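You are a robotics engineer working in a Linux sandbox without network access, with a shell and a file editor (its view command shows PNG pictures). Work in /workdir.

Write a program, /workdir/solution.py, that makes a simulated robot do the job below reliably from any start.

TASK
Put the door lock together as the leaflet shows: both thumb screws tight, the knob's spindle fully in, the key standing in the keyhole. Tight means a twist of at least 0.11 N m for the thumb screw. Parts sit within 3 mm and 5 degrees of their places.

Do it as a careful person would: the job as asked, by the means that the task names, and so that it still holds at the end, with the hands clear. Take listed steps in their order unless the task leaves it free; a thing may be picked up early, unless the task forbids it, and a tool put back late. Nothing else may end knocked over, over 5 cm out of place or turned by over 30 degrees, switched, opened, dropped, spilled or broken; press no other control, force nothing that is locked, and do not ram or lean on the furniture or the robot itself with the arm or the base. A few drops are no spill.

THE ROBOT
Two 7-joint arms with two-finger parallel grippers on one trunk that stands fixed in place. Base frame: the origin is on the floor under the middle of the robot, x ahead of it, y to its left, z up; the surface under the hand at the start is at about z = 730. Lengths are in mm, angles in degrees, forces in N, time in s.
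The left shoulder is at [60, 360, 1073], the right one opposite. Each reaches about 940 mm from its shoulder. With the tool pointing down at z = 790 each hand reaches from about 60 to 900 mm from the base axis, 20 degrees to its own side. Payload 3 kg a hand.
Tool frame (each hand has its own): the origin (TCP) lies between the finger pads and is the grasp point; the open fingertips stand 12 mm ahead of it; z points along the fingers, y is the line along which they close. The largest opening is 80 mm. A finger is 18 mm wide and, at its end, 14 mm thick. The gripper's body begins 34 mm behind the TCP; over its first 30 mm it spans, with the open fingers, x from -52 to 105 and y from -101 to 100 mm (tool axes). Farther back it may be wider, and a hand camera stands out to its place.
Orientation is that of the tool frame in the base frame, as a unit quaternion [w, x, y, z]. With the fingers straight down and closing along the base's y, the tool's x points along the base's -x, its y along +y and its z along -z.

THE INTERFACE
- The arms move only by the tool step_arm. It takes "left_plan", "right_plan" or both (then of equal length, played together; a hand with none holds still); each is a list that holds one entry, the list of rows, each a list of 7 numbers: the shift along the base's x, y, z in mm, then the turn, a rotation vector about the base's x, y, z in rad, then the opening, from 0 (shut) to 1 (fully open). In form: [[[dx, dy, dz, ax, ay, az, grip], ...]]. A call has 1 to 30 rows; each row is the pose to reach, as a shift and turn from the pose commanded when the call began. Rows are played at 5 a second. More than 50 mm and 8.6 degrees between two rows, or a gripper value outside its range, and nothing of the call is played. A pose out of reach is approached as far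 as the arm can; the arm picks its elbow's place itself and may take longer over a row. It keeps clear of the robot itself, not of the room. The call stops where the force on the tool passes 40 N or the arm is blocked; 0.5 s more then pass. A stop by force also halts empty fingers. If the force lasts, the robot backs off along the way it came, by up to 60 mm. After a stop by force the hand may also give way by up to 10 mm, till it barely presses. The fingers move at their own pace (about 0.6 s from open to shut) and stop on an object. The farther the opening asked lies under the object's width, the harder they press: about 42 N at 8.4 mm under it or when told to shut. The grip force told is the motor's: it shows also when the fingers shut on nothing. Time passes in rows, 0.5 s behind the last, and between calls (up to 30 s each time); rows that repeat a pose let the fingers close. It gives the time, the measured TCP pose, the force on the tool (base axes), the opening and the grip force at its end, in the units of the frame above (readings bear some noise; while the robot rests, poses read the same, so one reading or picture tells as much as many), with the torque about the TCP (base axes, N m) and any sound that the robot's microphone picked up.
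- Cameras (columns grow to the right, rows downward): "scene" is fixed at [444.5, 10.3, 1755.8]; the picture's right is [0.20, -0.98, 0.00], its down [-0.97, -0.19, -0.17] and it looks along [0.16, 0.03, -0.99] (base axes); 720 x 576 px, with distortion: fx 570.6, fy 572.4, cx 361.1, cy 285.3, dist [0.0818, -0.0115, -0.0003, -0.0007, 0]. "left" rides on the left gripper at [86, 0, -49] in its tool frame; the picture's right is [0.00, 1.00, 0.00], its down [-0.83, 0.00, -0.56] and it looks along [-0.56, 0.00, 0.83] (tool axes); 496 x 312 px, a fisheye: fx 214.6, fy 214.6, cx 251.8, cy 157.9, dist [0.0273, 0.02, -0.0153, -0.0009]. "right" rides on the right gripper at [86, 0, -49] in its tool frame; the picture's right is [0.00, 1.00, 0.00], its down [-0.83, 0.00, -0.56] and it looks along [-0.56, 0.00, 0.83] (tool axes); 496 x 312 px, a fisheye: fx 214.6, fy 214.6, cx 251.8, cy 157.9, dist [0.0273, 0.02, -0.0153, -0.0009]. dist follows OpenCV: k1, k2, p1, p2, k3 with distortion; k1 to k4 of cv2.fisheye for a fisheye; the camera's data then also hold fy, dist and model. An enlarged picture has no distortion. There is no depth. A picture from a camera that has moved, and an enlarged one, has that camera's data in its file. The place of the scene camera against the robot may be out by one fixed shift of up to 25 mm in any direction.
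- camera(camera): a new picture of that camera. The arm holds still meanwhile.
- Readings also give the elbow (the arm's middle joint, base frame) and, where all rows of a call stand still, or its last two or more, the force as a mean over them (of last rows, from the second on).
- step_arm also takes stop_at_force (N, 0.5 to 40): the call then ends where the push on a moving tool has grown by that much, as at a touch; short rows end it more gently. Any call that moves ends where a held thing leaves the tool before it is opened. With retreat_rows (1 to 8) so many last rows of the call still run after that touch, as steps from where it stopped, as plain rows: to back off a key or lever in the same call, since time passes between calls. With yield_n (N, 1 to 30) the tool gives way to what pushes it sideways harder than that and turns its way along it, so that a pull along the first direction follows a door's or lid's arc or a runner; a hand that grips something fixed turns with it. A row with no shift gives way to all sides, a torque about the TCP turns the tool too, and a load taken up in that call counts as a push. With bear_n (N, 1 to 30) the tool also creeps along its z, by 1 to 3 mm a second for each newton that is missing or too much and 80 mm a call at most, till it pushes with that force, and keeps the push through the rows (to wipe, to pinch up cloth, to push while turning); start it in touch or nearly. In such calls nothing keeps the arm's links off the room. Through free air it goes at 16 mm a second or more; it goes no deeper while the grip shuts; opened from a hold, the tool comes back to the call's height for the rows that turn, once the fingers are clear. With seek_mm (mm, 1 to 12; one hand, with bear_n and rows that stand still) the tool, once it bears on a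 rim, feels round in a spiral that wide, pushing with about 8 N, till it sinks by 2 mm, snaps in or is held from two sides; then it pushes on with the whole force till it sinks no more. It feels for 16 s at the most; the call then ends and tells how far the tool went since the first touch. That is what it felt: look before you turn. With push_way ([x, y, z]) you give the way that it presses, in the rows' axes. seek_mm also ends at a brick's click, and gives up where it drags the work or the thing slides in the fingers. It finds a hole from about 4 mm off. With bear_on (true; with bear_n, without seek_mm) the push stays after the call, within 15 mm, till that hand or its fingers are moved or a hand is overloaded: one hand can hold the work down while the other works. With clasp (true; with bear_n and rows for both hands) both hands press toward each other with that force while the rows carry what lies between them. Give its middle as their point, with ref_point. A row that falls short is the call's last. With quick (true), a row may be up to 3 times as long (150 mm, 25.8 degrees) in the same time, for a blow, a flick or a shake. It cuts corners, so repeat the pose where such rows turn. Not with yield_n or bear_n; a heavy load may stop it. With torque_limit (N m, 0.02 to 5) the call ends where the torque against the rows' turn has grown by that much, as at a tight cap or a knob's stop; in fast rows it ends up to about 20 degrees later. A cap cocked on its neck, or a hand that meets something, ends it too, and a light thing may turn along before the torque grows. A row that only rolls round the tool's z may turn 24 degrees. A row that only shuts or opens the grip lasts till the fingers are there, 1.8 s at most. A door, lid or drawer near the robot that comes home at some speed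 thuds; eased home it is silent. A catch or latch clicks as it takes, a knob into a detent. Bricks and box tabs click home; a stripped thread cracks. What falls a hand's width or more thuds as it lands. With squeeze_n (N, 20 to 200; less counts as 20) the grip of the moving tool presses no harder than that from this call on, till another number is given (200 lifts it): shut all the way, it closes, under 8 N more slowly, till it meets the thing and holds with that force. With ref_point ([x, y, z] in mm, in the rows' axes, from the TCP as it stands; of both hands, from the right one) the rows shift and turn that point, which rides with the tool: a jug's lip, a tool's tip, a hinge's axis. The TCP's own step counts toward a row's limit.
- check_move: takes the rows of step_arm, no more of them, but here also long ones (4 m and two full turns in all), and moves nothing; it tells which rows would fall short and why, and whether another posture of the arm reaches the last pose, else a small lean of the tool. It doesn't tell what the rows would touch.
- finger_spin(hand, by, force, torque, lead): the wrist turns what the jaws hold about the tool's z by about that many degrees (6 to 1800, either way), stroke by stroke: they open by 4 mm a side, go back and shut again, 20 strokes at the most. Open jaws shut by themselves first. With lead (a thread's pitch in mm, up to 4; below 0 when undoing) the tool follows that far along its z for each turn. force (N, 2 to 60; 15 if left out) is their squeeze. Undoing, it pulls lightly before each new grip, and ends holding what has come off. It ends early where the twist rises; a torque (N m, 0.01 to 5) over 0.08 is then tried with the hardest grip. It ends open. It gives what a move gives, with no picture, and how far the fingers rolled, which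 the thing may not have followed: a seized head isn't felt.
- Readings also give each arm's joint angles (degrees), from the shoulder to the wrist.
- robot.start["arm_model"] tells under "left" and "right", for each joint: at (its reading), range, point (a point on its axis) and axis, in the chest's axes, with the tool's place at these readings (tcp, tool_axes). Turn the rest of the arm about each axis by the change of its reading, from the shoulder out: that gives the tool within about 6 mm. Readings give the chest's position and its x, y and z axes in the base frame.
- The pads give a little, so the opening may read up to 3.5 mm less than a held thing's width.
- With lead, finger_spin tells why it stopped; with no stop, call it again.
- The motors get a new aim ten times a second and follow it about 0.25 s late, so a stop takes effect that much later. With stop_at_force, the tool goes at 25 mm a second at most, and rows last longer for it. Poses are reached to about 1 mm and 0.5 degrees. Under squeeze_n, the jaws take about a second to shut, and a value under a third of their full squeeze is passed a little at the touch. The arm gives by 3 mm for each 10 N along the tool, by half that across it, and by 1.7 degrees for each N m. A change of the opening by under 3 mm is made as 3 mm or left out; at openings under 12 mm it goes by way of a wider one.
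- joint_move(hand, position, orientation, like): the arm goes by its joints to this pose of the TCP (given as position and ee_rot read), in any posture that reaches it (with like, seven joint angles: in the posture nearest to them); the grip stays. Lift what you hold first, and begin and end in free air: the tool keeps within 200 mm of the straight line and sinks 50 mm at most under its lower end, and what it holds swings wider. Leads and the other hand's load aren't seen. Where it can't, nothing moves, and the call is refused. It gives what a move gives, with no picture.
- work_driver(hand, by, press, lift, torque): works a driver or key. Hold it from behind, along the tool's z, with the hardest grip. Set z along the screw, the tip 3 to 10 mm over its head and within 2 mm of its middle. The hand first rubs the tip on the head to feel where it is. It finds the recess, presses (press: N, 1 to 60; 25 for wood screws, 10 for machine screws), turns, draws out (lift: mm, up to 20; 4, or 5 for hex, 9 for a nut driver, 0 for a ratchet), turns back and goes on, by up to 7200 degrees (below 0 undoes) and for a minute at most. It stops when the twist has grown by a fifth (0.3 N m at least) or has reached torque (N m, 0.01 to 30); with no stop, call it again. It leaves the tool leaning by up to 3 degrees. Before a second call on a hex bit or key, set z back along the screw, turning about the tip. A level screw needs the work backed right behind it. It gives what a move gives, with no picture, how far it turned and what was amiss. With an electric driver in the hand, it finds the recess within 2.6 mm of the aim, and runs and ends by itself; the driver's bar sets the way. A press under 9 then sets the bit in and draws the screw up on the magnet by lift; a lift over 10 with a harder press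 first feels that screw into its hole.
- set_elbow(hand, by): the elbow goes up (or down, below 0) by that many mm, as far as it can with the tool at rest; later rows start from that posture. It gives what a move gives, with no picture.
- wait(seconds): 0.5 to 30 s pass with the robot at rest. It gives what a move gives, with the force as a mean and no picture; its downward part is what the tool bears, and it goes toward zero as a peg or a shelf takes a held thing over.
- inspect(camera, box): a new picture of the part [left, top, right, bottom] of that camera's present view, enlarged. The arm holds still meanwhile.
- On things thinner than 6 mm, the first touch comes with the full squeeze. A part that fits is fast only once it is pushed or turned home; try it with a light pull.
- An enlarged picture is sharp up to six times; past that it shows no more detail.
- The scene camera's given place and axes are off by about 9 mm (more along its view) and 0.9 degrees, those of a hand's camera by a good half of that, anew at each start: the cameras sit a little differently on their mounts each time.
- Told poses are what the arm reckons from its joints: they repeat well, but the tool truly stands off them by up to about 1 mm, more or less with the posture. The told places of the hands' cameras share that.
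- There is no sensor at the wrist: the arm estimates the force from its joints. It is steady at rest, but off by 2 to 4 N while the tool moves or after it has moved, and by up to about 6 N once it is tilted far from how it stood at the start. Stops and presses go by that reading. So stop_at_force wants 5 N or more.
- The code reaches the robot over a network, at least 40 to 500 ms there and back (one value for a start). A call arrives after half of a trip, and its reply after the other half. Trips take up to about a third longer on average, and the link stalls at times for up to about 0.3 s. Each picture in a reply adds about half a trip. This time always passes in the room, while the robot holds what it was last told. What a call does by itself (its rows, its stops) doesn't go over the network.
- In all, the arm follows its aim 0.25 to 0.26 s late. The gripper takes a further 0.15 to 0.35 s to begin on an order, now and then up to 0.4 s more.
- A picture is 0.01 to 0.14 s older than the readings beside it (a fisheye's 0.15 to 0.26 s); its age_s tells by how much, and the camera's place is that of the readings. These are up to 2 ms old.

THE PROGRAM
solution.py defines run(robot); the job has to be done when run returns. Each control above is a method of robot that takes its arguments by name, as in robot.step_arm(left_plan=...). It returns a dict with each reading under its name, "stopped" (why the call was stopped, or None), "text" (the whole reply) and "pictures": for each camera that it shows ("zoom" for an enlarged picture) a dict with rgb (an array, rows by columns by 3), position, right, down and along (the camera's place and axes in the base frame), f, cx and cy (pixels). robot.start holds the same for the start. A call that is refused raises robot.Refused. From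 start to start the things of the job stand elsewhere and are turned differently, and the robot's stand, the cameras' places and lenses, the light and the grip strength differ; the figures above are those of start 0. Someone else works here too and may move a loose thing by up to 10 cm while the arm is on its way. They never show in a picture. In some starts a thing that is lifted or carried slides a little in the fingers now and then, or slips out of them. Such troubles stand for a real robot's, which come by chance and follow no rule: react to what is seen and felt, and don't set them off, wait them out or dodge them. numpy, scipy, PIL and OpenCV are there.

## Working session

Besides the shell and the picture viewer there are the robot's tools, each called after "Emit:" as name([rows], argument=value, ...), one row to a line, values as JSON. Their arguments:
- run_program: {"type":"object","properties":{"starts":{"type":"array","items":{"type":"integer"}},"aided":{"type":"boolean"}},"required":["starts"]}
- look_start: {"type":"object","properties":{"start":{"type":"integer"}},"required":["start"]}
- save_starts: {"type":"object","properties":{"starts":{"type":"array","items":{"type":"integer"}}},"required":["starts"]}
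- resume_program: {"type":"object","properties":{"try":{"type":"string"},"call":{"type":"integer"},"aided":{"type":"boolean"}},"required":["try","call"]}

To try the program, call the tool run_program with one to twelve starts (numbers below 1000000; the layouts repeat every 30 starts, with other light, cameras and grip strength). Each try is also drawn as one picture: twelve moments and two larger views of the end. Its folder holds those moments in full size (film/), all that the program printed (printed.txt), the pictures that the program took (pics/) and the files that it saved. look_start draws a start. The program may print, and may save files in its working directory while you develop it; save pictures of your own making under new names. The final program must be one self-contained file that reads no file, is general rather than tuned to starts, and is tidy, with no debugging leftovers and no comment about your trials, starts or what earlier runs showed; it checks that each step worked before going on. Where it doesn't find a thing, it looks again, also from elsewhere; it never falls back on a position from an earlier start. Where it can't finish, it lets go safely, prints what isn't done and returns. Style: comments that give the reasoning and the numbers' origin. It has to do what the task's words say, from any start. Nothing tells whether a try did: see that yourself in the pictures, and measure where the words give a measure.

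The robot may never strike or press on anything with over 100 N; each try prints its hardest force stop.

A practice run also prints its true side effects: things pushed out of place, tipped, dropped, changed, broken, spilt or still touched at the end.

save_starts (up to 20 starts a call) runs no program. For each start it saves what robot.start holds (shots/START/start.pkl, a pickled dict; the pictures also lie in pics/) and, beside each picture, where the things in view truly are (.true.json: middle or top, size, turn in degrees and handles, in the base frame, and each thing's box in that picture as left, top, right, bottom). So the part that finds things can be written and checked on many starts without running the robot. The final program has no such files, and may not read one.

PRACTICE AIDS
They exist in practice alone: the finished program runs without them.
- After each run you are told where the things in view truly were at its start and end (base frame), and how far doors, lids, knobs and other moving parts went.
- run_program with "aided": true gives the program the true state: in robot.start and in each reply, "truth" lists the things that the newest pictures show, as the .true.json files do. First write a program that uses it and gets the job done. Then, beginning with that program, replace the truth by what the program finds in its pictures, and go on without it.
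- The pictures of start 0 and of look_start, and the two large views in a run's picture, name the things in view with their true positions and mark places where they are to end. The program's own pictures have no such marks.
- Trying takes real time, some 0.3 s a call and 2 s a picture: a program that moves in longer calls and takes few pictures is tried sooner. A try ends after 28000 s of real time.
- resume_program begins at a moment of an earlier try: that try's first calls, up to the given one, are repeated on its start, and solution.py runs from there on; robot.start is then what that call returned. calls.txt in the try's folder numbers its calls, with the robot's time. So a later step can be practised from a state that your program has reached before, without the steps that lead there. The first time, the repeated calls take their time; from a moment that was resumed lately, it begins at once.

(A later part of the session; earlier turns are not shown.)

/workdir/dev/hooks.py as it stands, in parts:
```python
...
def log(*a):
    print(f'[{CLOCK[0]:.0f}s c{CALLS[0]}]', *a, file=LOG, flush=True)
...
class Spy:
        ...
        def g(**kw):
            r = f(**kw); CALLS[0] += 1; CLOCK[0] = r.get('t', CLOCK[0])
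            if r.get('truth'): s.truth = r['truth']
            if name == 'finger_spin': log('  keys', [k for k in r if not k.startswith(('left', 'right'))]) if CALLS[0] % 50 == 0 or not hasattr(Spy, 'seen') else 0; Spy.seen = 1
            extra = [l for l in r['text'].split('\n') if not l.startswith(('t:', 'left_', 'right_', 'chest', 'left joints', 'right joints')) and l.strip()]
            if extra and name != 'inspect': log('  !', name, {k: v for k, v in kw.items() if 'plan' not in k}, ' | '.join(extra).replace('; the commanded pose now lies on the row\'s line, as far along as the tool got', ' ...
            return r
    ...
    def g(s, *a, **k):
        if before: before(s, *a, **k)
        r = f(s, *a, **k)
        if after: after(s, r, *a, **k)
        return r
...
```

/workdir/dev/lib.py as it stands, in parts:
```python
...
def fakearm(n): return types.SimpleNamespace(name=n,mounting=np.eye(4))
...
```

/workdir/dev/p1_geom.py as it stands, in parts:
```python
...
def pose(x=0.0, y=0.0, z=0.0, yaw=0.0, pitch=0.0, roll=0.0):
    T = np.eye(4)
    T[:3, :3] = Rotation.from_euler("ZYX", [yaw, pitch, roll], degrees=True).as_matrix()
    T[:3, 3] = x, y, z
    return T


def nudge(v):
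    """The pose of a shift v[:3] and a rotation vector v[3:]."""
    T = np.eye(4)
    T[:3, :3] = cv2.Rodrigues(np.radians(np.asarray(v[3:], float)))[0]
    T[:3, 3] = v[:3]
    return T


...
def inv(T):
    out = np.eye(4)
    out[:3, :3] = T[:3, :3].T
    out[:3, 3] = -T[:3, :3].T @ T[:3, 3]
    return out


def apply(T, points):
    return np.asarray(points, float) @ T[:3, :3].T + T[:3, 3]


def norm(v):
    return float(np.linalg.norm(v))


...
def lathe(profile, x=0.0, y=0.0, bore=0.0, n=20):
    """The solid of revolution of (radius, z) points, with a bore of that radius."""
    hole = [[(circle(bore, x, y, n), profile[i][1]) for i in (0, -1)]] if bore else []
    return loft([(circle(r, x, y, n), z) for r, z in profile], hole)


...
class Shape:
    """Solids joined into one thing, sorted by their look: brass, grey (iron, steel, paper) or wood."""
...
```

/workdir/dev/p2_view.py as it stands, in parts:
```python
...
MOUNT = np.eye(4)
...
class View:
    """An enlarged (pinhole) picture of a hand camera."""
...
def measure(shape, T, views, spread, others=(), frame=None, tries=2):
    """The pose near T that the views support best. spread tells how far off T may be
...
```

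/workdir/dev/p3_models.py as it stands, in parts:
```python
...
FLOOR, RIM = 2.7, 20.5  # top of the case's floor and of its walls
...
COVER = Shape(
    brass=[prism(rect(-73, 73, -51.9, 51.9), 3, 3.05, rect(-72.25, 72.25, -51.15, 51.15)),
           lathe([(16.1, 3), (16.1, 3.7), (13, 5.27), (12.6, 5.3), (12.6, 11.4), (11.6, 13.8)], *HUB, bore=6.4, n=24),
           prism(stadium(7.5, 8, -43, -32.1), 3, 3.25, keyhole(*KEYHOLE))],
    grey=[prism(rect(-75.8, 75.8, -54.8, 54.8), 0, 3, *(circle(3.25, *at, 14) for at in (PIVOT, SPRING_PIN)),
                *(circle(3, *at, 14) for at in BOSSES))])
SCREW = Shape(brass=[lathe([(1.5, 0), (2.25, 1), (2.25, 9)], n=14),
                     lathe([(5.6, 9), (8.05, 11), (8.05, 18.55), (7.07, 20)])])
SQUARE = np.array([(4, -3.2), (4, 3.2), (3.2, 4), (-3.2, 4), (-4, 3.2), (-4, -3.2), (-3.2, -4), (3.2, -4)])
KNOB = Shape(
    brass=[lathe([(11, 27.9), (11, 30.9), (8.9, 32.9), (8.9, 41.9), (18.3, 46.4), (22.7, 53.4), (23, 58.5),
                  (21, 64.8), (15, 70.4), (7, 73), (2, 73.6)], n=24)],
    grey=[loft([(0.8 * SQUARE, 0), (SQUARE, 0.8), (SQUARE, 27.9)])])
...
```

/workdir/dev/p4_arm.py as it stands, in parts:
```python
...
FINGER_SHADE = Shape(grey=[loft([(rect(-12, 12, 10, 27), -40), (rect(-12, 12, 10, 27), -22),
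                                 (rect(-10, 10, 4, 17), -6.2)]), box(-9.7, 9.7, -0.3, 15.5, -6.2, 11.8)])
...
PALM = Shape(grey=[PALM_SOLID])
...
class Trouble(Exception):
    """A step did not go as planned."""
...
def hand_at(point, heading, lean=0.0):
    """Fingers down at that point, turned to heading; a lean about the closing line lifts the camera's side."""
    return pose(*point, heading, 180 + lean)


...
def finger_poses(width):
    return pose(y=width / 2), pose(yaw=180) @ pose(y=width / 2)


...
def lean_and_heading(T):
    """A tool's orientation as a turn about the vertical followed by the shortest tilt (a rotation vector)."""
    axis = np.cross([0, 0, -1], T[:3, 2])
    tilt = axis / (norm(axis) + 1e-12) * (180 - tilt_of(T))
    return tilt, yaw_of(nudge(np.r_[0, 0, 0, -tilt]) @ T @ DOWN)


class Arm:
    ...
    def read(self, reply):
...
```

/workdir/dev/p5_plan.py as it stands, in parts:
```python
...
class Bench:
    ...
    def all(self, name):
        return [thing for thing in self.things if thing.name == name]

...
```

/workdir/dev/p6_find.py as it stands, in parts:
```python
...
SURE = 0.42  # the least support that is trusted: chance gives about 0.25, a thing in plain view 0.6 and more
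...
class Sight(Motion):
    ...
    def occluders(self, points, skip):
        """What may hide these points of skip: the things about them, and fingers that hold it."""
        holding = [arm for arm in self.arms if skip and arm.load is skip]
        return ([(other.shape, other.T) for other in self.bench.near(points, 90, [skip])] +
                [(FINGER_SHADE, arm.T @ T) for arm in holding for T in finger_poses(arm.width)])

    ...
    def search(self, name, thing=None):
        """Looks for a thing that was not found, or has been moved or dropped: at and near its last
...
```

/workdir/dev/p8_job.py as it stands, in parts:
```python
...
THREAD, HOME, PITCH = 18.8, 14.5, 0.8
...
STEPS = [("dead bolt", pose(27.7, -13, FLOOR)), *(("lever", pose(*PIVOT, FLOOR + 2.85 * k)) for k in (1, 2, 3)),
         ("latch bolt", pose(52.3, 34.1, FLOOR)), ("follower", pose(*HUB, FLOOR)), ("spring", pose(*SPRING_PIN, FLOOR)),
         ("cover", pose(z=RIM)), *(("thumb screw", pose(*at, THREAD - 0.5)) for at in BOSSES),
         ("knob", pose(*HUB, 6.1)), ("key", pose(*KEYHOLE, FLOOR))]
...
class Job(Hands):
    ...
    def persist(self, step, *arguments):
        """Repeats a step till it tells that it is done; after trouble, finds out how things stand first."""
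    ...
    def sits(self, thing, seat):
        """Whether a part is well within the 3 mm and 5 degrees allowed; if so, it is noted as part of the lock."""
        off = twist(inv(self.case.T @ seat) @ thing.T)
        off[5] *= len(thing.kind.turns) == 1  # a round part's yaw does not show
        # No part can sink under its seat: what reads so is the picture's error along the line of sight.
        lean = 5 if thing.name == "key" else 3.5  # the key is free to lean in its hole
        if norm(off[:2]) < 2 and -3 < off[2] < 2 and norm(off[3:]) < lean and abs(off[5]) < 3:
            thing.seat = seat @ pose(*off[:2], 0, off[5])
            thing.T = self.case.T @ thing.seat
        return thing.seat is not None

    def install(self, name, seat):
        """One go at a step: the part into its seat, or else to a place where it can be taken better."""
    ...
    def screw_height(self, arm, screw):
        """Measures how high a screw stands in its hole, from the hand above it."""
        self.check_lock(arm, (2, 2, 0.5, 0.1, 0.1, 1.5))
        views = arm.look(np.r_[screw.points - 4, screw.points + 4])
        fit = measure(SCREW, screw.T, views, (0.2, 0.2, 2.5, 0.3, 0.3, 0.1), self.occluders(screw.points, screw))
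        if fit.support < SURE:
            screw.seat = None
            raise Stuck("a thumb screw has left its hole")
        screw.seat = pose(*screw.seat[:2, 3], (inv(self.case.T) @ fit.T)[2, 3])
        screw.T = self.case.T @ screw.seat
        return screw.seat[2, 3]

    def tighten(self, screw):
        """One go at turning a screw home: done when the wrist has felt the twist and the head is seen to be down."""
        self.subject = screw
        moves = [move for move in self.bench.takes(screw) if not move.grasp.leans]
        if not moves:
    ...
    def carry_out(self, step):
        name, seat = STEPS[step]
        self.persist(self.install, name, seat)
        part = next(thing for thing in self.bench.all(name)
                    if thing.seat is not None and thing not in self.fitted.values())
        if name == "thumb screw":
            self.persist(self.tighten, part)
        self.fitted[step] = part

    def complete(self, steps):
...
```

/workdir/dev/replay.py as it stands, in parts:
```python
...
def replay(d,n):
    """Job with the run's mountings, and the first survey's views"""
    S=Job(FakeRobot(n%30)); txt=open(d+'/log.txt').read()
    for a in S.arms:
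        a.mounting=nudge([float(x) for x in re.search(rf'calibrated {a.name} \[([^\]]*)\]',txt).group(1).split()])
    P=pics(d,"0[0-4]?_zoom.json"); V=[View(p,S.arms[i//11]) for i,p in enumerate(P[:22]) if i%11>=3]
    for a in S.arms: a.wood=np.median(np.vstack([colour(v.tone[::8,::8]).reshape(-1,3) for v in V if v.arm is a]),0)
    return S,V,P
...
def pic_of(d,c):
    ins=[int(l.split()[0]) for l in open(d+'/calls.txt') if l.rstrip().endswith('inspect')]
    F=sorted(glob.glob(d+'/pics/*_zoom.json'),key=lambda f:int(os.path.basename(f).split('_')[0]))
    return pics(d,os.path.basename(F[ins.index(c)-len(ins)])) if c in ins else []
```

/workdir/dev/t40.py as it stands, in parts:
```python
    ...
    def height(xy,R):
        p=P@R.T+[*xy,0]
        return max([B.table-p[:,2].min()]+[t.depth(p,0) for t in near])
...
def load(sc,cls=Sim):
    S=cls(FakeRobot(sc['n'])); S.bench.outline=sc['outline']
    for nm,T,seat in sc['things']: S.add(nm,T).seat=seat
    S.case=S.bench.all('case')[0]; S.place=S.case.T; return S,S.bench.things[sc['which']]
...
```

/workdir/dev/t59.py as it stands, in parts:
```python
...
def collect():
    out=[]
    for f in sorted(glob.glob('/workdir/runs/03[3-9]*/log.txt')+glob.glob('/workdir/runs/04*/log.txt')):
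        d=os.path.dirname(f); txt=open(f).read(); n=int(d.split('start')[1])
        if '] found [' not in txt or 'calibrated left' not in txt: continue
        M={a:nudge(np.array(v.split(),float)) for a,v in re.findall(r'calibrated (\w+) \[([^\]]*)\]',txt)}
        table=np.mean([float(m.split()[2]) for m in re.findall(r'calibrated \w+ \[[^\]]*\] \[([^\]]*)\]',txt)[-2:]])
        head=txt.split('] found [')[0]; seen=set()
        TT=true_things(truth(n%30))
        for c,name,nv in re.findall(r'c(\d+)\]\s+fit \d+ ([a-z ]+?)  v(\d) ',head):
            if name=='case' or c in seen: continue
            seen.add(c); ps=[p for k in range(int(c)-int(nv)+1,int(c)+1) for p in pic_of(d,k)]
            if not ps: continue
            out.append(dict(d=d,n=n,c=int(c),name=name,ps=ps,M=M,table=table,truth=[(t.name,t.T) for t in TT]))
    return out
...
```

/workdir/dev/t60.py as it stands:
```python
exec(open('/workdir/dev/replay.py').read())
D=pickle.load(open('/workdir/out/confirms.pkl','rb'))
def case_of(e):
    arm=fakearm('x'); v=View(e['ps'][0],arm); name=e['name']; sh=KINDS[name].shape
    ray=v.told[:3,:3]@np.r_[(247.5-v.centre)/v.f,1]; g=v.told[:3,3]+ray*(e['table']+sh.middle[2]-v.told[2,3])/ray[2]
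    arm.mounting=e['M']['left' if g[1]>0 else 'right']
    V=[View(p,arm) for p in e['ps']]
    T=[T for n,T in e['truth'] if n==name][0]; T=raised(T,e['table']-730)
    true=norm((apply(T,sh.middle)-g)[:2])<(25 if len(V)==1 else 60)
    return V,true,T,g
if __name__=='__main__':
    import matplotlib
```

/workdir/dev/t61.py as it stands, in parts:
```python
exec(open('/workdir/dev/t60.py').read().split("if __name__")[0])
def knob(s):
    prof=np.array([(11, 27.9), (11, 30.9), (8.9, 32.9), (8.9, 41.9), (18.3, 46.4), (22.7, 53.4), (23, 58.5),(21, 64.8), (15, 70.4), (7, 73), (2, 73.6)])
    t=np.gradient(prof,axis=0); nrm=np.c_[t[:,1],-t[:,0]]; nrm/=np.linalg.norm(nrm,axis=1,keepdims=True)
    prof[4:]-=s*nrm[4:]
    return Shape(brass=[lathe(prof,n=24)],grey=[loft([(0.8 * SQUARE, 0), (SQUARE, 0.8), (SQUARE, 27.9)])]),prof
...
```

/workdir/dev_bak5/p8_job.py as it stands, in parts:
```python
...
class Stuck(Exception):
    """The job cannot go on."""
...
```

```bash
cd /workdir && cat > dev/t62.py <<'E'
exec(open('/workdir/dev/t61.py').read().split("\nif __name__")[0])
K=[KNOB,knob(0.22)[0]]; print(knob(0.22)[1].round(2).tolist())
rows=[]
for f in sorted(glob.glob('/workdir/runs/03[35]*/log.txt')+glob.glob('/workdir/runs/042*/log.txt')):
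    d=os.path.dirname(f); txt=open(f).read()
    if 'insert knob' not in txt: continue
    M={a:nudge(np.array(v.split(),float)) for a,v in re.findall(r'calibrated (\w+) \[([^\]]*)\]',txt)}
    k=txt.rindex('== knob'); side,g,lh=re.match(r'== knob (\w+) .*grasp \[([^\]]*)\] \[([^\]]*)\]',txt[k:]).groups()
    lh=np.array(lh.split(),float); G=nudge(np.r_[np.array(g.split(),float),lh[:3]])@hand_at((0,0,0),lh[3])
    arm=fakearm(side); arm.mounting=M[side]
    for c in sorted(set(map(int,re.findall(r'c(\d+)\]\s+fit \d+ knob hand v1',txt[k:]))))[1:3]:
        v=View(pic_of(d,c)[0],arm); v.told=MOUNT; v.blockers=[(PALM,np.eye(4)),*((FINGER_SHADE,T) for T in finger_poses(45))]
        base=max((measure(KNOB,inv(G)@pose(yaw=y),[v],(3,0.7,3,1.5,7,8),(),pose(z=6),3) for y in range(0,90,15)),key=lambda f:f.support)
        F=[]
        for sh in K:
            fit=base
            for _ in range(2): fit=measure(sh,fit.T,[v],(0.5, 0.4, 0.5, 0.6, 1.2, 1.2),(),pose(z=6),1)
            F.append(fit)
        up=inv(G)[:3,:3]
        rows.append([F[0].support,F[1].support,*(F[1].T[:3,3]-F[0].T[:3,3]),*(apply(F[1].T,[0,0,57])-apply(F[0].T,[0,0,57]))])
        print(d[-12:],c,np.array(rows[-1]))
r=np.array(rows); print(r.mean(0),r.std(0),r[:,:2].min(0))
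E
OMP_NUM_THREADS=1 python3 dev/t62.py
```

```text
[[11.0, 27.9], [11.0, 30.9], [8.9, 32.9], [8.9, 41.9], [18.16, 46.57], [22.49, 53.48], [22.78, 58.47], [20.82, 64.68], [14.89, 70.21], [6.95, 72.79], [1.97, 73.38]]
033_start131 524 [ 0.75  0.71  0.07 -0.06 -0.14  0.14 -0.03 -0.14]
033_start131 528 [ 0.8   0.76  0.1   0.01 -0.16  0.15 -0.04 -0.16]
033_start132 518 [ 0.77  0.74  0.06  0.02 -0.2   0.24 -0.   -0.2 ]
033_start132 522 [ 0.77  0.72  0.23 -0.01 -0.23  0.16 -0.   -0.23]
033_start133 602 [ 0.79  0.76  0.05 -0.   -0.11  0.17  0.01 -0.11]
033_start133 607 [ 0.81  0.76  0.22 -0.   -0.15  0.11  0.   -0.15]
033_start134 534 [ 0.82  0.79 -0.13  0.01 -0.08  0.22  0.   -0.07]
033_start134 538 [ 0.82  0.79 -0.03  0.   -0.13  0.21  0.   -0.13]
033_start137 558 [ 0.8   0.77 -0.01 -0.01 -0.16  0.23  0.03 -0.15]
033_start137 562 [ 0.86  0.81  0.23 -0.03 -0.19  0.09  0.02 -0.19]
033_start138 737 [ 0.76  0.73 -0.02  0.02 -0.14  0.22 -0.04 -0.14]
033_start138 741 [ 0.84  0.8   0.11 -0.03 -0.25  0.26  0.01 -0.25]
033_start140 636 [ 0.81  0.76  0.   -0.   -0.07  0.13  0.03 -0.07]
033_start140 640 [ 0.83  0.79  0.15 -0.03 -0.17  0.11  0.06 -0.17]
033_start141 576 [ 0.79  0.75 -0.18 -0.01 -0.03  0.19 -0.01 -0.03]
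033_start141 580 [ 0.81  0.76  0.11  0.01 -0.14  0.11 -0.01 -0.14]
035_start120 507 [ 0.83  0.8   0.14  0.01 -0.12  0.08 -0.01 -0.12]
035_start120 512 [ 0.82  0.79  0.16  0.01 -0.15  0.09  0.01 -0.15]
035_start142 582 [ 0.81  0.76  0.13 -0.01 -0.2   0.19  0.   -0.2 ]
035_start142 586 [ 0.82  0.77  0.27 -0.03 -0.24  0.14  0.02 -0.24]
035_start143 624 [ 0.82  0.78  0.33  0.   -0.2   0.04 -0.   -0.2 ]
035_start143 628 [ 0.85  0.81  0.27  0.01 -0.22  0.09 -0.02 -0.22]
035_start146 681 [ 0.84  0.81  0.06  0.01 -0.17  0.2   0.03 -0.17]
035_start146 686 [ 0.85  0.82 -0.2   0.03 -0.13  0.28 -0.02 -0.13]
035_start148 724 [ 0.8   0.77  0.14 -0.   -0.19  0.18  0.03 -0.19]
035_start148 728 [ 0.81  0.77  0.22 -0.01 -0.16  0.05  0.04 -0.16]
035_start149 617 [ 0.83  0.81  0.02  0.   -0.19  0.26  0.   -0.19]
035_start149 622 [ 0.83  0.79  0.18 -0.02 -0.17  0.16  0.04 -0.17]
035_start160 581 [ 0.85  0.82  0.15 -0.   -0.25  0.23 -0.01 -0.25]
035_start160 585 [ 0.85  0.81  0.16  0.02 -0.24  0.19 -0.03 -0.24]
035_start168 533 [ 0.83  0.8   0.   -0.02 -0.2   0.26  0.01 -0.19]
035_start168 538 [ 0.82  0.78  0.02  0.04 -0.15  0.2  -0.02 -0.15]
042_start175 612 [ 0.78  0.73  0.03 -0.   -0.12  0.11 -0.01 -0.15]
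042_start175 616 [ 0.74  0.69  0.15  0.02 -0.17  0.12 -0.03 -0.16]
042_start200 569 [ 0.78  0.74  0.06  0.01 -0.11  0.13  0.01 -0.11]
042_start200 573 [ 0.8   0.76  0.23  0.01 -0.18  0.09  0.03 -0.18]
042_start201 570 [ 0.83  0.77  0.23  0.02 -0.21  0.14 -0.05 -0.21]
042_start201 574 [ 0.85  0.81  0.25  0.02 -0.26  0.16 -0.05 -0.26]
042_start202 653 [ 0.79  0.75  0.07 -0.   -0.16  0.18 -0.01 -0.16]
042_start202 657 [ 0.82  0.78 -0.07  0.   -0.11  0.19 -0.01 -0.11]
042_start203 577 [ 0.83  0.8   0.3  -0.05 -0.26  0.16  0.05 -0.26]
042_start203 581 [ 0.84  0.8   0.22 -0.04 -0.2   0.13  0.05 -0.2 ]
042_start205 626 [ 0.74  0.7   0.15  0.01 -0.18  0.12  0.01 -0.17]
042_start205 630 [ 0.75  0.71  0.13 -0.04 -0.16  0.09  0.07 -0.15]
042_start206 750 [ 0.78  0.77 -0.32 -0.01 -0.13  0.28 -0.   -0.09]
042_start206 755 [ 0.79  0.77  0.05 -0.02 -0.16  0.23 -0.01 -0.15]
[ 0.81  0.77  0.1  -0.   -0.17  0.16  0.   -0.17] [0.03 0.03 0.13 0.02 0.05 0.06 0.03 0.05] [0.74 0.69]
```

```bash
cd /workdir && python3 - <<'E'
p='dev/p3_models.py'
s=open(p).read()
s=s.replace('''KNOB = Shape(
    brass=[lathe([(11, 27.9), (11, 30.9), (8.9, 32.9), (8.9, 41.9), (18.3, 46.4), (22.7, 53.4), (23, 58.5),
                  (21, 64.8), (15, 70.4), (7, 73), (2, 73.6)], n=24)],''','''# The dome's very rim mirrors what lies behind it, so it shows (and is drawn here) 0.2 mm smaller than it is.
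KNOB = Shape(
    brass=[lathe([(11, 27.9), (11, 30.9), (8.9, 32.9), (8.9, 41.9), (18.3, 46.4), (22.5, 53.4), (22.8, 58.5),
                  (20.8, 64.7), (14.9, 70.2), (7, 72.8), (2, 73.4)], n=24)],''')
open(p,'w').write(s)
E
grep -B8 -A10 'fit 385 ' runs/035_start142/log.txt | cut -c1-170; grep -B4 -A4 'fit 331 ' runs/035_start160/log.txt | cut -c1-170;  grep -B4 -A4 'fit 339 ' runs/033_start131/log.txt | cut -c1-170; grep -B4 -A4 'fit 398 ' runs/035_start143/log.txt | cut -c1-170; grep -B4 -A4 'fit 516 ' runs/033_start140/log.txt | cut -c1-170; grep -B4 -A4 'fit 176 ' runs/035_start168/log.txt | cut -c1-170
python3 - <<'E'
import cv2,numpy as np
L=[('035_start142',383),('035_start142',385),('035_start160',331),('033_start131',339),('033_start140',516),('035_start168',176)]
ims=[cv2.resize(cv2.imread(f'/workdir/runs/{d}/fits/{n:03d}.jpg'),(620,620)) for d,n in L]
cv2.imwrite('/workdir/out/low.png',np.vstack([np.hstack(ims[:3]),np.hstack(ims[3:])]))
E
```

```text
[851s c544]   fit 382 cover  v4 n3678 s0.90 d [ 0.35  1.25 -0.08 -0.01  0.01  0.69] sd [0.08 0.06 0.07 0.09 0.07 0.06]
[851s c545]   fit 383 thumb screw  v1 n192 s0.54 d [ 0.24 -0.05 -0.15  0.01  0.06  0.  ] sd [0.14 0.2  0.28 0.3  0.3  0.1 ]
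[851s c545] screw 18.15 [669.79 -45.58] -148.9
[915s c548]   ! finger_spin {'hand': 'right', 'by': 900.0, 'lead': 0.8, 'torque': 0.13} fingers rolled: 900.0 | strokes: 7
[974s c549]   ! finger_spin {'hand': 'right', 'by': 900.0, 'lead': 0.8, 'torque': 0.13} fingers rolled: 900.0 | strokes: 7
[992s c550]   keys ['stopped', 'text', 't', 'chest position', 'chest axes', 'fingers rolled', 'strokes', 'pictures']
[992s c550]   ! finger_spin {'hand': 'right', 'by': 201.0193819056076, 'lead': 0.8, 'torque': 0.13} fingers rolled: 201.0 | strokes: 3
[994s c555]   fit 384 cover  v4 n3478 s0.92 d [-0.46  0.2  -0.13 -0.01  0.02  0.11] sd [0.08 0.06 0.08 0.09 0.08 0.07]
[994s c556]   fit 385 thumb screw  v1 n189 s0.42 d [ 0.11 -0.1  -3.9   0.02  0.03  0.  ] sd [0.17 0.19 0.3  0.3  0.3  0.1 ]
[994s c556] screw 14.24 [669.31 -45.38] -148.8
[997s c561]   fit 386 cover  v4 n3751 s0.90 d [-0.07  0.09  0.1  -0.01  0.01 -0.02] sd [0.08 0.06 0.07 0.09 0.07 0.07]
[997s c562]   fit 387 thumb screw  v1 n196 s0.48 d [ 0.17 -0.03 -0.56  0.    0.04 -0.  ] sd [0.14 0.2  0.29 0.3  0.3  0.1 ]
[997s c562] screw 13.68 [669.24 -45.29] -148.8
[1025s c565]   ! finger_spin {'hand': 'right', 'by': 360.0, 'lead': 0.8, 'torque': 0.13} fingers rolled: 125.0 | strokes: 4 | stopped: the twist at the wrist rose to the 
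[1027s c568]   fit 388 cover  v2 n2176 s0.73 d [-0.33 -0.06 -0.07  0.02  0.01  0.34] sd [0.12 0.21 0.14 0.08 0.08 0.15]
[1027s c569]   fit 389 thumb screw  v1 n195 s0.84 d [-0.13 -0.23  1.89  0.07 -0.02  0.  ] sd [0.17 0.14 0.24 0.29 0.29 0.1 ]
[1027s c569] screw 15.57 [668.91 -45.34] -148.5
[1027s c569] ## checkpoint 10 call 569
[1027s c569] == knob right cost 0.0 at [ 546. -312.  767.] tilt 0 grasp [-0.   0.  60.3] [ 0. -0.  0.  0.] 55.2 0 wind 39
[476s c387]   fit 327 follower  v4 n347 s0.39 d [-0.03 -0.17  0.13 -0.07 -0.1  17.31] sd [0.16 0.14 0.32 0.43 0.55 1.6 ]
[476s c387]   fit 328 follower  v4 n322 s0.37 d [-0.05 -0.02  0.13  0.01 -0.04  4.58] sd [0.16 0.15 0.32 0.43 0.56 1.24]
[476s c387]   fit 329 spring  v4 n713 s0.43 d [ 0.13 -0.21  0.07  0.01  0.01 -0.21] sd [0.1  0.11 0.32 0.38 0.37 0.29]
[476s c387]   fit 330 spring  v4 n723 s0.42 d [-0.01 -0.17  0.12  0.05  0.05  0.12] sd [0.11 0.11 0.36 0.38 0.37 0.29]
[476s c387]   fit 331 spring  v4 n726 s0.44 d [-0.07  0.08  0.08 -0.08 -0.06 -0.21] sd [0.14 0.1  0.31 0.44 0.66 0.3 ]
[476s c387]   fit 332 spring  v4 n590 s0.34 d [ 0.17  0.34  0.11 -0.01  0.12  4.54] sd [0.15 0.12 0.32 0.47 0.67 0.74]
[476s c387]   fit 333 spring  v4 n664 s0.29 d [-0.21  0.08  0.04 -0.03  0.04 21.39] sd [0.14 0.13 0.33 0.47 0.67 0.65]
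[476s c387]   fit 334 spring  v4 n650 s0.38 d [ 0.21  0.4   0.11 -0.03  0.03 11.48] sd [0.15 0.1  0.32 0.45 0.7  0.67]
[476s c387]   fit 335 spring  v4 n611 s0.35 d [ -0.04   0.04  -0.02  -0.03   0.03 -34.97] sd [0.14 0.12 0.32 0.46 0.69 0.62]
[584s c357]   fit 335 latch bolt  v4 n1080 s0.74 d [ 0.01  0.35  0.31 -0.02 -0.21 -0.15] sd [0.08 0.11 0.21 0.27 0.33 0.07]
[584s c357]   fit 336 latch bolt  v4 n1078 s0.74 d [-0.    0.39  0.37 -0.02 -0.22 -0.16] sd [0.08 0.11 0.22 0.27 0.33 0.07]
[584s c357]   fit 337 follower  v4 n392 s0.63 d [ 0.07  0.1   0.37 -0.02 -0.1   0.45] sd [0.08 0.1  0.22 0.34 0.35 0.43]
[584s c357]   fit 338 follower  v4 n369 s0.67 d [ 0.01  0.17  0.5   0.03 -0.05  0.88] sd [0.09 0.1  0.23 0.35 0.36 0.51]
[584s c357]   fit 339 spring  v4 n641 s0.50 d [ 0.21 -0.32 -0.06 -0.06  0.05  0.33] sd [0.09 0.1  0.29 0.38 0.37 0.23]
[584s c357]   fit 340 spring  v4 n630 s0.47 d [ 0.57 -0.44 -0.08 -0.03  0.02  0.1 ] sd [0.09 0.1  0.32 0.38 0.37 0.28]
[584s c357] ## checkpoint 7 call 357
[584s c357] == cover right cost 0.0 at [ 792. -265.  749.] tilt 8 grasp [-36.05  15.05  18.3 ] [  -0.    0.    0. -113.] 34.2 0 wind 40
[591s c358] unwind left 271
[512s c446]   fit 394 follower  v3 n264 s0.42 d [ -0.07   0.1   -0.05   0.02  -0.01 -15.33] sd [0.18 0.16 0.31 0.46 0.61 1.31]
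[512s c446]   fit 395 follower  v3 n316 s0.48 d [-0.01  0.1  -0.14 -0.05 -0.14  4.83] sd [0.16 0.14 0.29 0.43 0.57 0.96]
[512s c446]   fit 396 follower  v3 n317 s0.38 d [-0.04 -0.07 -0.02 -0.07 -0.06 16.58] sd [0.17 0.14 0.32 0.42 0.58 1.31]
[512s c446]   fit 397 follower  v3 n249 s0.40 d [-0.01  0.1  -0.05 -0.01 -0.01  8.59] sd [0.21 0.16 0.32 0.46 0.67 0.97]
[512s c446]   fit 398 spring  v3 n500 s0.50 d [ 0.46 -0.63 -0.11 -0.04 -0.01 -0.03] sd [0.11 0.12 0.32 0.38 0.38 0.29]
[512s c446]   fit 399 spring  v3 n504 s0.43 d [-0.18 -0.72  0.06  0.03  0.06 -0.56] sd [0.13 0.14 0.37 0.39 0.38 0.32]
[512s c446]   fit 400 spring  v3 n500 s0.42 d [-0.01  0.01 -0.   -0.05  0.2   0.06] sd [0.17 0.09 0.32 0.45 0.68 0.3 ]
[512s c446]   fit 401 spring  v3 n446 s0.39 d [ 0.37  0.42 -0.06 -0.05  0.22  5.43] sd [0.15 0.13 0.33 0.47 0.68 0.8 ]
[512s c446]   fit 402 spring  v3 n491 s0.34 d [-0.13 -0.17 -0.02  0.02 -0.01 26.16] sd [0.15 0.13 0.32 0.47 0.68 0.59]
[1524s c683]   fit 512 cover  v2 n2535 s0.61 d [-0.3  -0.2  -0.17  0.01  0.03 -0.3 ] sd [0.11 0.11 0.26 0.22 0.25 0.11]
[1524s c683]   fit 513 knob  v2 n177 s0.62 d [ 0.16  0.24  0.08  0.01  0.03 -0.  ] sd [0.17 0.17 0.27 0.38 0.38 0.76]
[1524s c683]   fit 514 knob  v2 n177 s0.63 d [0.29 0.32 0.13 0.04 0.02 0.19] sd [0.18 0.18 0.3  0.39 0.39 2.29]
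[1524s c683]   fit 515 key  v2 n202 s0.50 d [-0.07 -0.24  0.1   0.05 -0.03 -0.06] sd [0.2  0.16 0.29 0.31 0.35 0.57]
[1524s c683]   fit 516 key  v2 n202 s0.50 d [-0.15 -0.2   0.18  0.04 -0.02 -2.07] sd [0.21 0.16 0.33 0.32 0.36 0.92]
[1531s c684] unwind left 271
[1536s c685] unwound 6
[202s c95]   held [0. 0. 0. 0. 0. 0.] None
[213s c103]   fit 175 case  v4 n2344 s0.83 d [ 0.25  0.13 -0.78 -0.    0.01 -0.06] sd [0.09 0.06 0.12 0.08 0.11 0.07]
[213s c103] ## checkpoint 0 call 103
[213s c103] == dead bolt left cost 6.0 at [597. 374. 737.] tilt 0 grasp [41.1 -0.  16.5] [ 0. -0.  0. 90.] 46.8 0 wind 42
[226s c106]   fit 176 dead bolt  v1 n481 s0.48 d [ 0.17  0.82  0.22  0.02  0.03 -0.75] sd [0.21 0.34 0.6  0.29 0.28 0.27]
[228s c109]   fit 177 dead bolt  v3 n1410 s0.82 d [-0.2  -0.84  0.94  0.1   0.08  0.78] sd [0.09 0.16 0.19 0.25 0.19 0.16]
[238s c115]   fit 178 dead bolt hand v2 n858 s0.84 d [-0.42  0.   -0.43  0.04  0.3  -0.38] sd [0.3  0.12 0.22 0.15 0.37 0.22]
[238s c115]   fit 179 dead bolt hand v2 n850 s0.84 d [-0.64  0.02 -0.31 -0.02  0.22 -0.5 ] sd [0.52 0.15 0.37 0.22 0.41 0.33]
[238s c115] insert dead bolt
```

View /workdir/out/low.png

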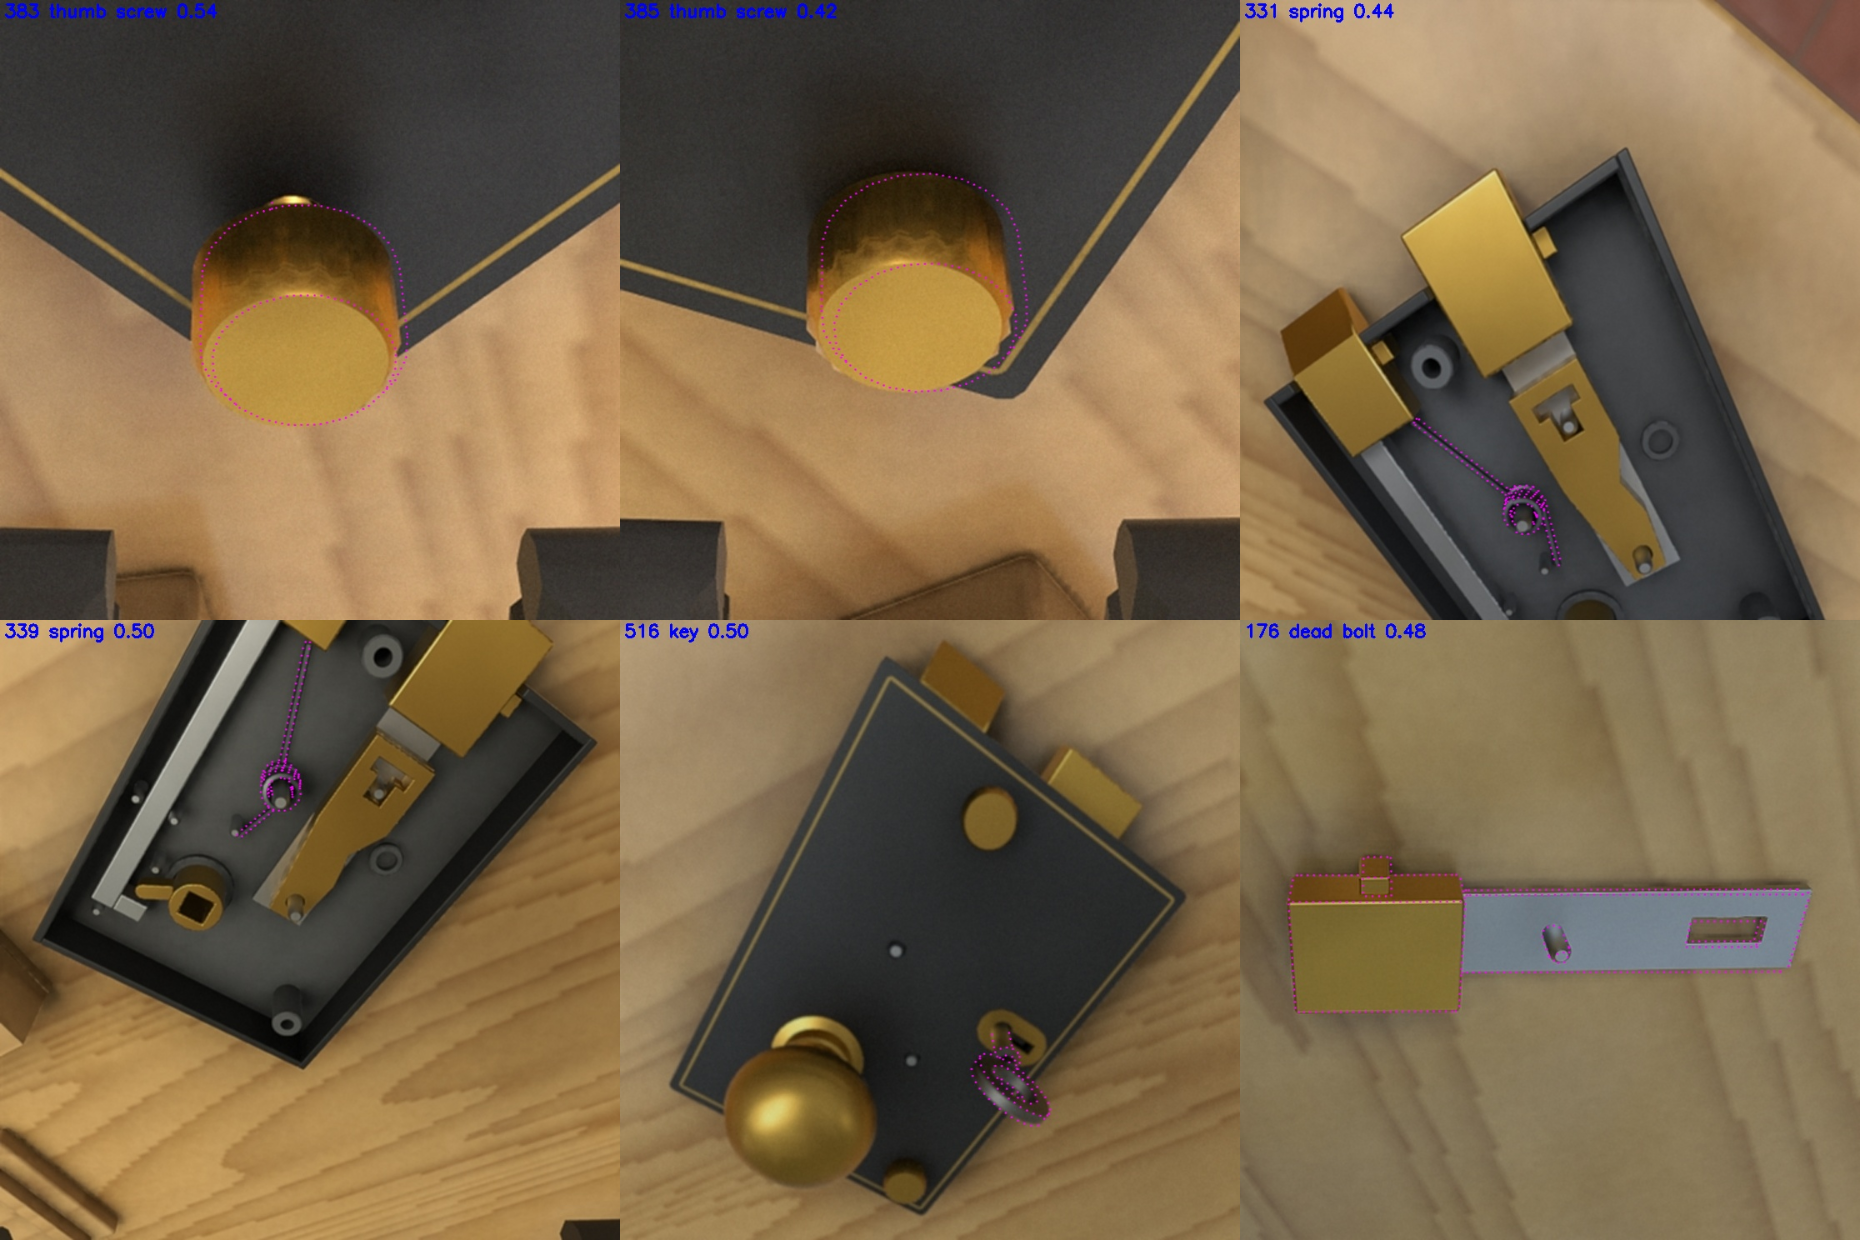

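```bash
cd /workdir && cat > dev/t63.py <<'E'
# screw height fits with other spreads
exec(open('/workdir/dev/replay.py').read())
VAR=[(0.2,0.2,False),(0.2,1.0,True),(0.4,1.0,True),(0.7,1.0,True)]
R=[]
for f in sorted(glob.glob('/workdir/runs/03[5]*/log.txt')+glob.glob('/workdir/runs/042*/log.txt')+glob.glob('/workdir/runs/040*/log.txt')):
    d=os.path.dirname(f); txt=open(f).read()
    M={a:nudge(np.array(v.split(),float)) for a,v in re.findall(r'calibrated (\w+) \[([^\]]*)\]',txt)}
    L=txt.split('\n'); seats=None
    if 'state_9.pkl' not in os.listdir(d): continue
    st=pickle.load(open(d+'/state_8.pkl','rb')); zc=[T for n,T,s in st['things'] if n=='case'][0][2,3]
    for i,l in enumerate(L):
        if '## checkpoint 8' in l: k=8
        if '## checkpoint 9' in l: k=9
        m=re.search(r'seated thumb screw \[([^\]]*)\]',l)
        if m: off=np.array(m[1].split(),float); seats=[STEPS[k][1]@pose(*off[:2]) for _ in VAR]; first=True
        m=re.match(r'\[\d+s c(\d+)\] screw ([\d.]+) \[([^\]]*)\] (\S+)',l)
        if m and seats:
            side=next(re.search(r"'hand': '(\w+)'",x)[1] for x in (L[i:] if first else L[i::-1]) if "'hand'" in x and 'finger_spin' in x)
            arm=fakearm(side); arm.mounting=M[side]; v=View(pic_of(d,int(m[1]))[0],arm)
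            C=pose(*map(float,m[3].split()),zc,float(m[4])); row=[]
            for j,(a,b,upd) in enumerate(VAR):
                T=C@seats[j]; fr=pose(*apply(T,SCREW.middle),lean_and_heading(v.tool)[1])
                fit=measure(SCREW,T,[v],(a,b,2.5,.3,.3,.1),[(COVER,C@pose(z=RIM))],fr); p=(inv(C)@fit.T)[:3,3]
                seats[j]=pose(*(p[:2] if upd else seats[j][:2,3]),p[2]); row+=[fit.support,p[2]]
            R.append(row+[first]); first=False
            if min(row[::2])<0.7 or (not R[-1][-1] and np.abs(np.array(row[1::2])-14.3).max()>0.6): print(d[-12:],m[1],m[2],np.array(row),flush=True)
R=np.array(R,float); H=R[(R[:,-1]==0)&(R[:,1]<16.5)]
print(len(R),'min support',R[:,0:-1:2].min(0),'p5',np.percentile(R[:,0:-1:2],5,axis=0)); print(len(H),'home mean',H[:,1:-1:2].mean(0),'sd',H[:,1:-1:2].std(0),'max',H[:,1:-1:2].max(0),'min',H[:,1:-1:2].min(0))
E
OMP_NUM_THREADS=1 python3 dev/t63.py
```

```text
035_start142 545 18.15 [ 0.52 17.94  0.8  18.01  0.81 18.12  0.83 18.38]
035_start142 556 14.24 [ 0.43 13.87  0.82 13.62  0.83 13.85  0.85 14.34]
035_start142 562 13.68 [ 0.46 13.43  0.83 13.76  0.86 14.07  0.88 14.64]
035_start142 569 15.57 [ 0.84 15.26  0.88 14.13  0.87 14.09  0.87 14.14]
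035_start146 629 14.35 [ 0.89 15.8   0.89 15.8   0.9  15.91  0.9  16.09]
035_start146 667 14.34 [ 0.91 15.83  0.92 15.95  0.92 16.04  0.92 16.22]
035_start148 674 14.34 [ 0.88 14.73  0.9  14.8   0.91 14.96  0.9  15.19]
035_start148 712 14.3 [ 0.94 14.89  0.94 14.98  0.94 15.06  0.94 15.18]
035_start149 560 13.68 [ 0.87 14.09  0.89 14.25  0.9  14.47  0.92 14.91]
040_start178 880 18.47 [ 0.39 17.67  0.73 17.71  0.73 17.78  0.76 18.01]
040_start178 892 14.18 [ 0.53 14.3   0.9  14.46  0.9  14.47  0.9  14.46]
040_start178 897 14.38 [ 0.42 14.25  0.84 14.23  0.84 14.29  0.85 14.46]
040_start178 902 14.32 [ 0.5  13.67  0.9  14.02  0.9  14.14  0.92 14.35]
040_start184 1024 14.52 [ 0.58 15.87  0.94 15.98  0.94 16.07  0.94 16.22]
042_start175 559 14.53 [ 0.87 13.25  0.89 13.25  0.89 13.37  0.89 13.54]
042_start175 599 14.34 [ 0.93 13.13  0.93 13.23  0.93 13.29  0.93 13.41]
042_start200 510 14.24 [ 0.93 15.2   0.94 15.21  0.94 15.38  0.94 15.62]
042_start201 463 14.19 [ 0.87 13.23  0.88 13.23  0.88 13.43  0.89 13.79]
042_start201 500 14.3 [ 0.92 13.52  0.93 13.7   0.93 13.82  0.93 14.03]
042_start202 583 14.46 [ 0.83 14.92  0.84 14.84  0.84 14.96  0.84 15.2 ]
042_start202 626 14.47 [ 0.89 15.11  0.89 14.92  0.89 15.01  0.9  15.19]
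042_start203 520 14.51 [ 0.85 15.05  0.87 15.    0.87 15.11  0.87 15.28]
042_start205 579 14.12 [ 0.9  13.47  0.9  13.52  0.91 13.72  0.91 14.04]
042_start206 679 14.15 [ 0.87 13.52  0.89 13.67  0.89 13.73  0.89 13.86]
042_start206 688 14.07 [ 0.86 13.65  0.88 13.84  0.88 13.96  0.88 14.15]
042_start206 724 13.48 [ 0.91 13.29  0.93 13.34  0.94 13.6   0.95 13.99]
92 min support [0.39 0.73 0.73 0.76] p5 [0.51 0.82 0.83 0.83]
54 home mean [14.25 14.26 14.38 14.59] sd [0.62 0.58 0.57 0.56] max [15.87 15.98 16.07 16.22] min [13.13 13.23 13.29 13.41]
```

```bash
cd /workdir && python3 - <<'E'
p='dev/p8_job.py'
s=open(p).read()
def rep(a,b):
    global s
    assert s.count(a)==1,a
    s=s.replace(a,b)
rep('''        fit = measure(SCREW, screw.T, views, (0.2, 0.2, 2.5, 0.3, 0.3, 0.1), self.occluders(screw.points, screw))
        if fit.support < SURE:
            screw.seat = None
            raise Stuck("a thumb screw has left its hole")
        screw.seat = pose(*screw.seat[:2, 3], (inv(self.case.T) @ fit.T)[2, 3])
        screw.T = self.case.T @ screw.seat
        return screw.seat[2, 3]

    def tighten(self, screw):
        """One go at turning a screw home: done when the wrist has felt the twist and the head is seen to be down."""
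        self.subject = screw
        moves''','''        # The cover has a millimetre of play about the screw. That is left free across the line
        # of sight only: along it, one picture cannot tell a shift from a change of height.
        fit = measure(SCREW, screw.T, views, (0.3, 1, 2.5, 0.3, 0.3, 0.1), self.occluders(screw.points, screw),
                      pose(*screw.middle, lean_and_heading(arm.T)[1]))
        if fit.support < SURE:
            screw.seat = None
            raise Trouble("a thumb screw does not show in its hole")
        screw.seat = pose(*(inv(self.case.T) @ fit.T)[:3, 3])
        screw.T = self.case.T @ screw.seat
        return screw.seat[2, 3]

    def newest(self):
        """The part that is in its seat while its step is still open, if there is one."""
        return next((thing for thing in self.bench.things
                     if thing.seat is not None and thing not in self.fitted.values()), None)

    def tighten(self, name, seat):
        """One go at turning a screw home: done when the wrist has felt the twist and the head is seen to be down."""
        if not self.newest() and not self.install(name, seat):
            return False
        screw = self.subject = self.newest()
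        moves''')
rep('''        self.persist(self.install, name, seat)
        part = next(thing for thing in self.bench.all(name)
                    if thing.seat is not None and thing not in self.fitted.values())
        if name == "thumb screw":
            self.persist(self.tighten, part)
        self.fitted[step] = part
''','''        self.persist(self.install, name, seat)
        if name == "thumb screw":
            self.persist(self.tighten, name, seat)
        self.fitted[step] = self.newest()
''')
rep('''        # No part can sink under its seat: what reads so is the picture's error along the line of sight.
        lean = 5 if thing.name == "key" else 3.5  # the key is free to lean in its hole
        if norm(off[:2]) < 2 and -3 < off[2] < 2 and''','''        # Only a screw can sink under its seat; else, what reads so is the picture's error along the line of sight.
        deep = 3 + (THREAD - HOME) * (thing.name == "thumb screw")
        lean = 5 if thing.name == "key" else 3.5  # the key is free to lean in its hole
        if norm(off[:2]) < 2 and -deep < off[2] < 2 and''')
open(p,'w').write(s)
E
grep -n "seat = \|\.seat," dev/p[678]*.py; sed -n '/def assemble/,/def withdraw/p' dev/p8_job.py
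```

```text
dev/p7_hands.py:92:        thing.seat = None
dev/p8_job.py:144:            thing.seat = seat @ pose(*off[:2], 0, off[5])
dev/p8_job.py:176:        seat = inv(self.case.T) @ move.goal
dev/p8_job.py:194:            screw.seat = None
dev/p8_job.py:196:        screw.seat = pose(*(inv(self.case.T) @ fit.T)[:3, 3])
dev/p8_job.py:238:        name, seat = STEPS[step]
dev/p8_job.py:266:                part.seat, self.subject = None, self.fitted.pop(step)
    def assemble(self):
        self.complete(INSIDE)
        self.persist(self.review, ON_TOP)
        self.complete(range(len(STEPS)))

    def run(self):
        for step in (self.get_bearings, self.find_missing, self.make_room):
            self.persist(step)
        self.assemble()

    def withdraw(self):
```

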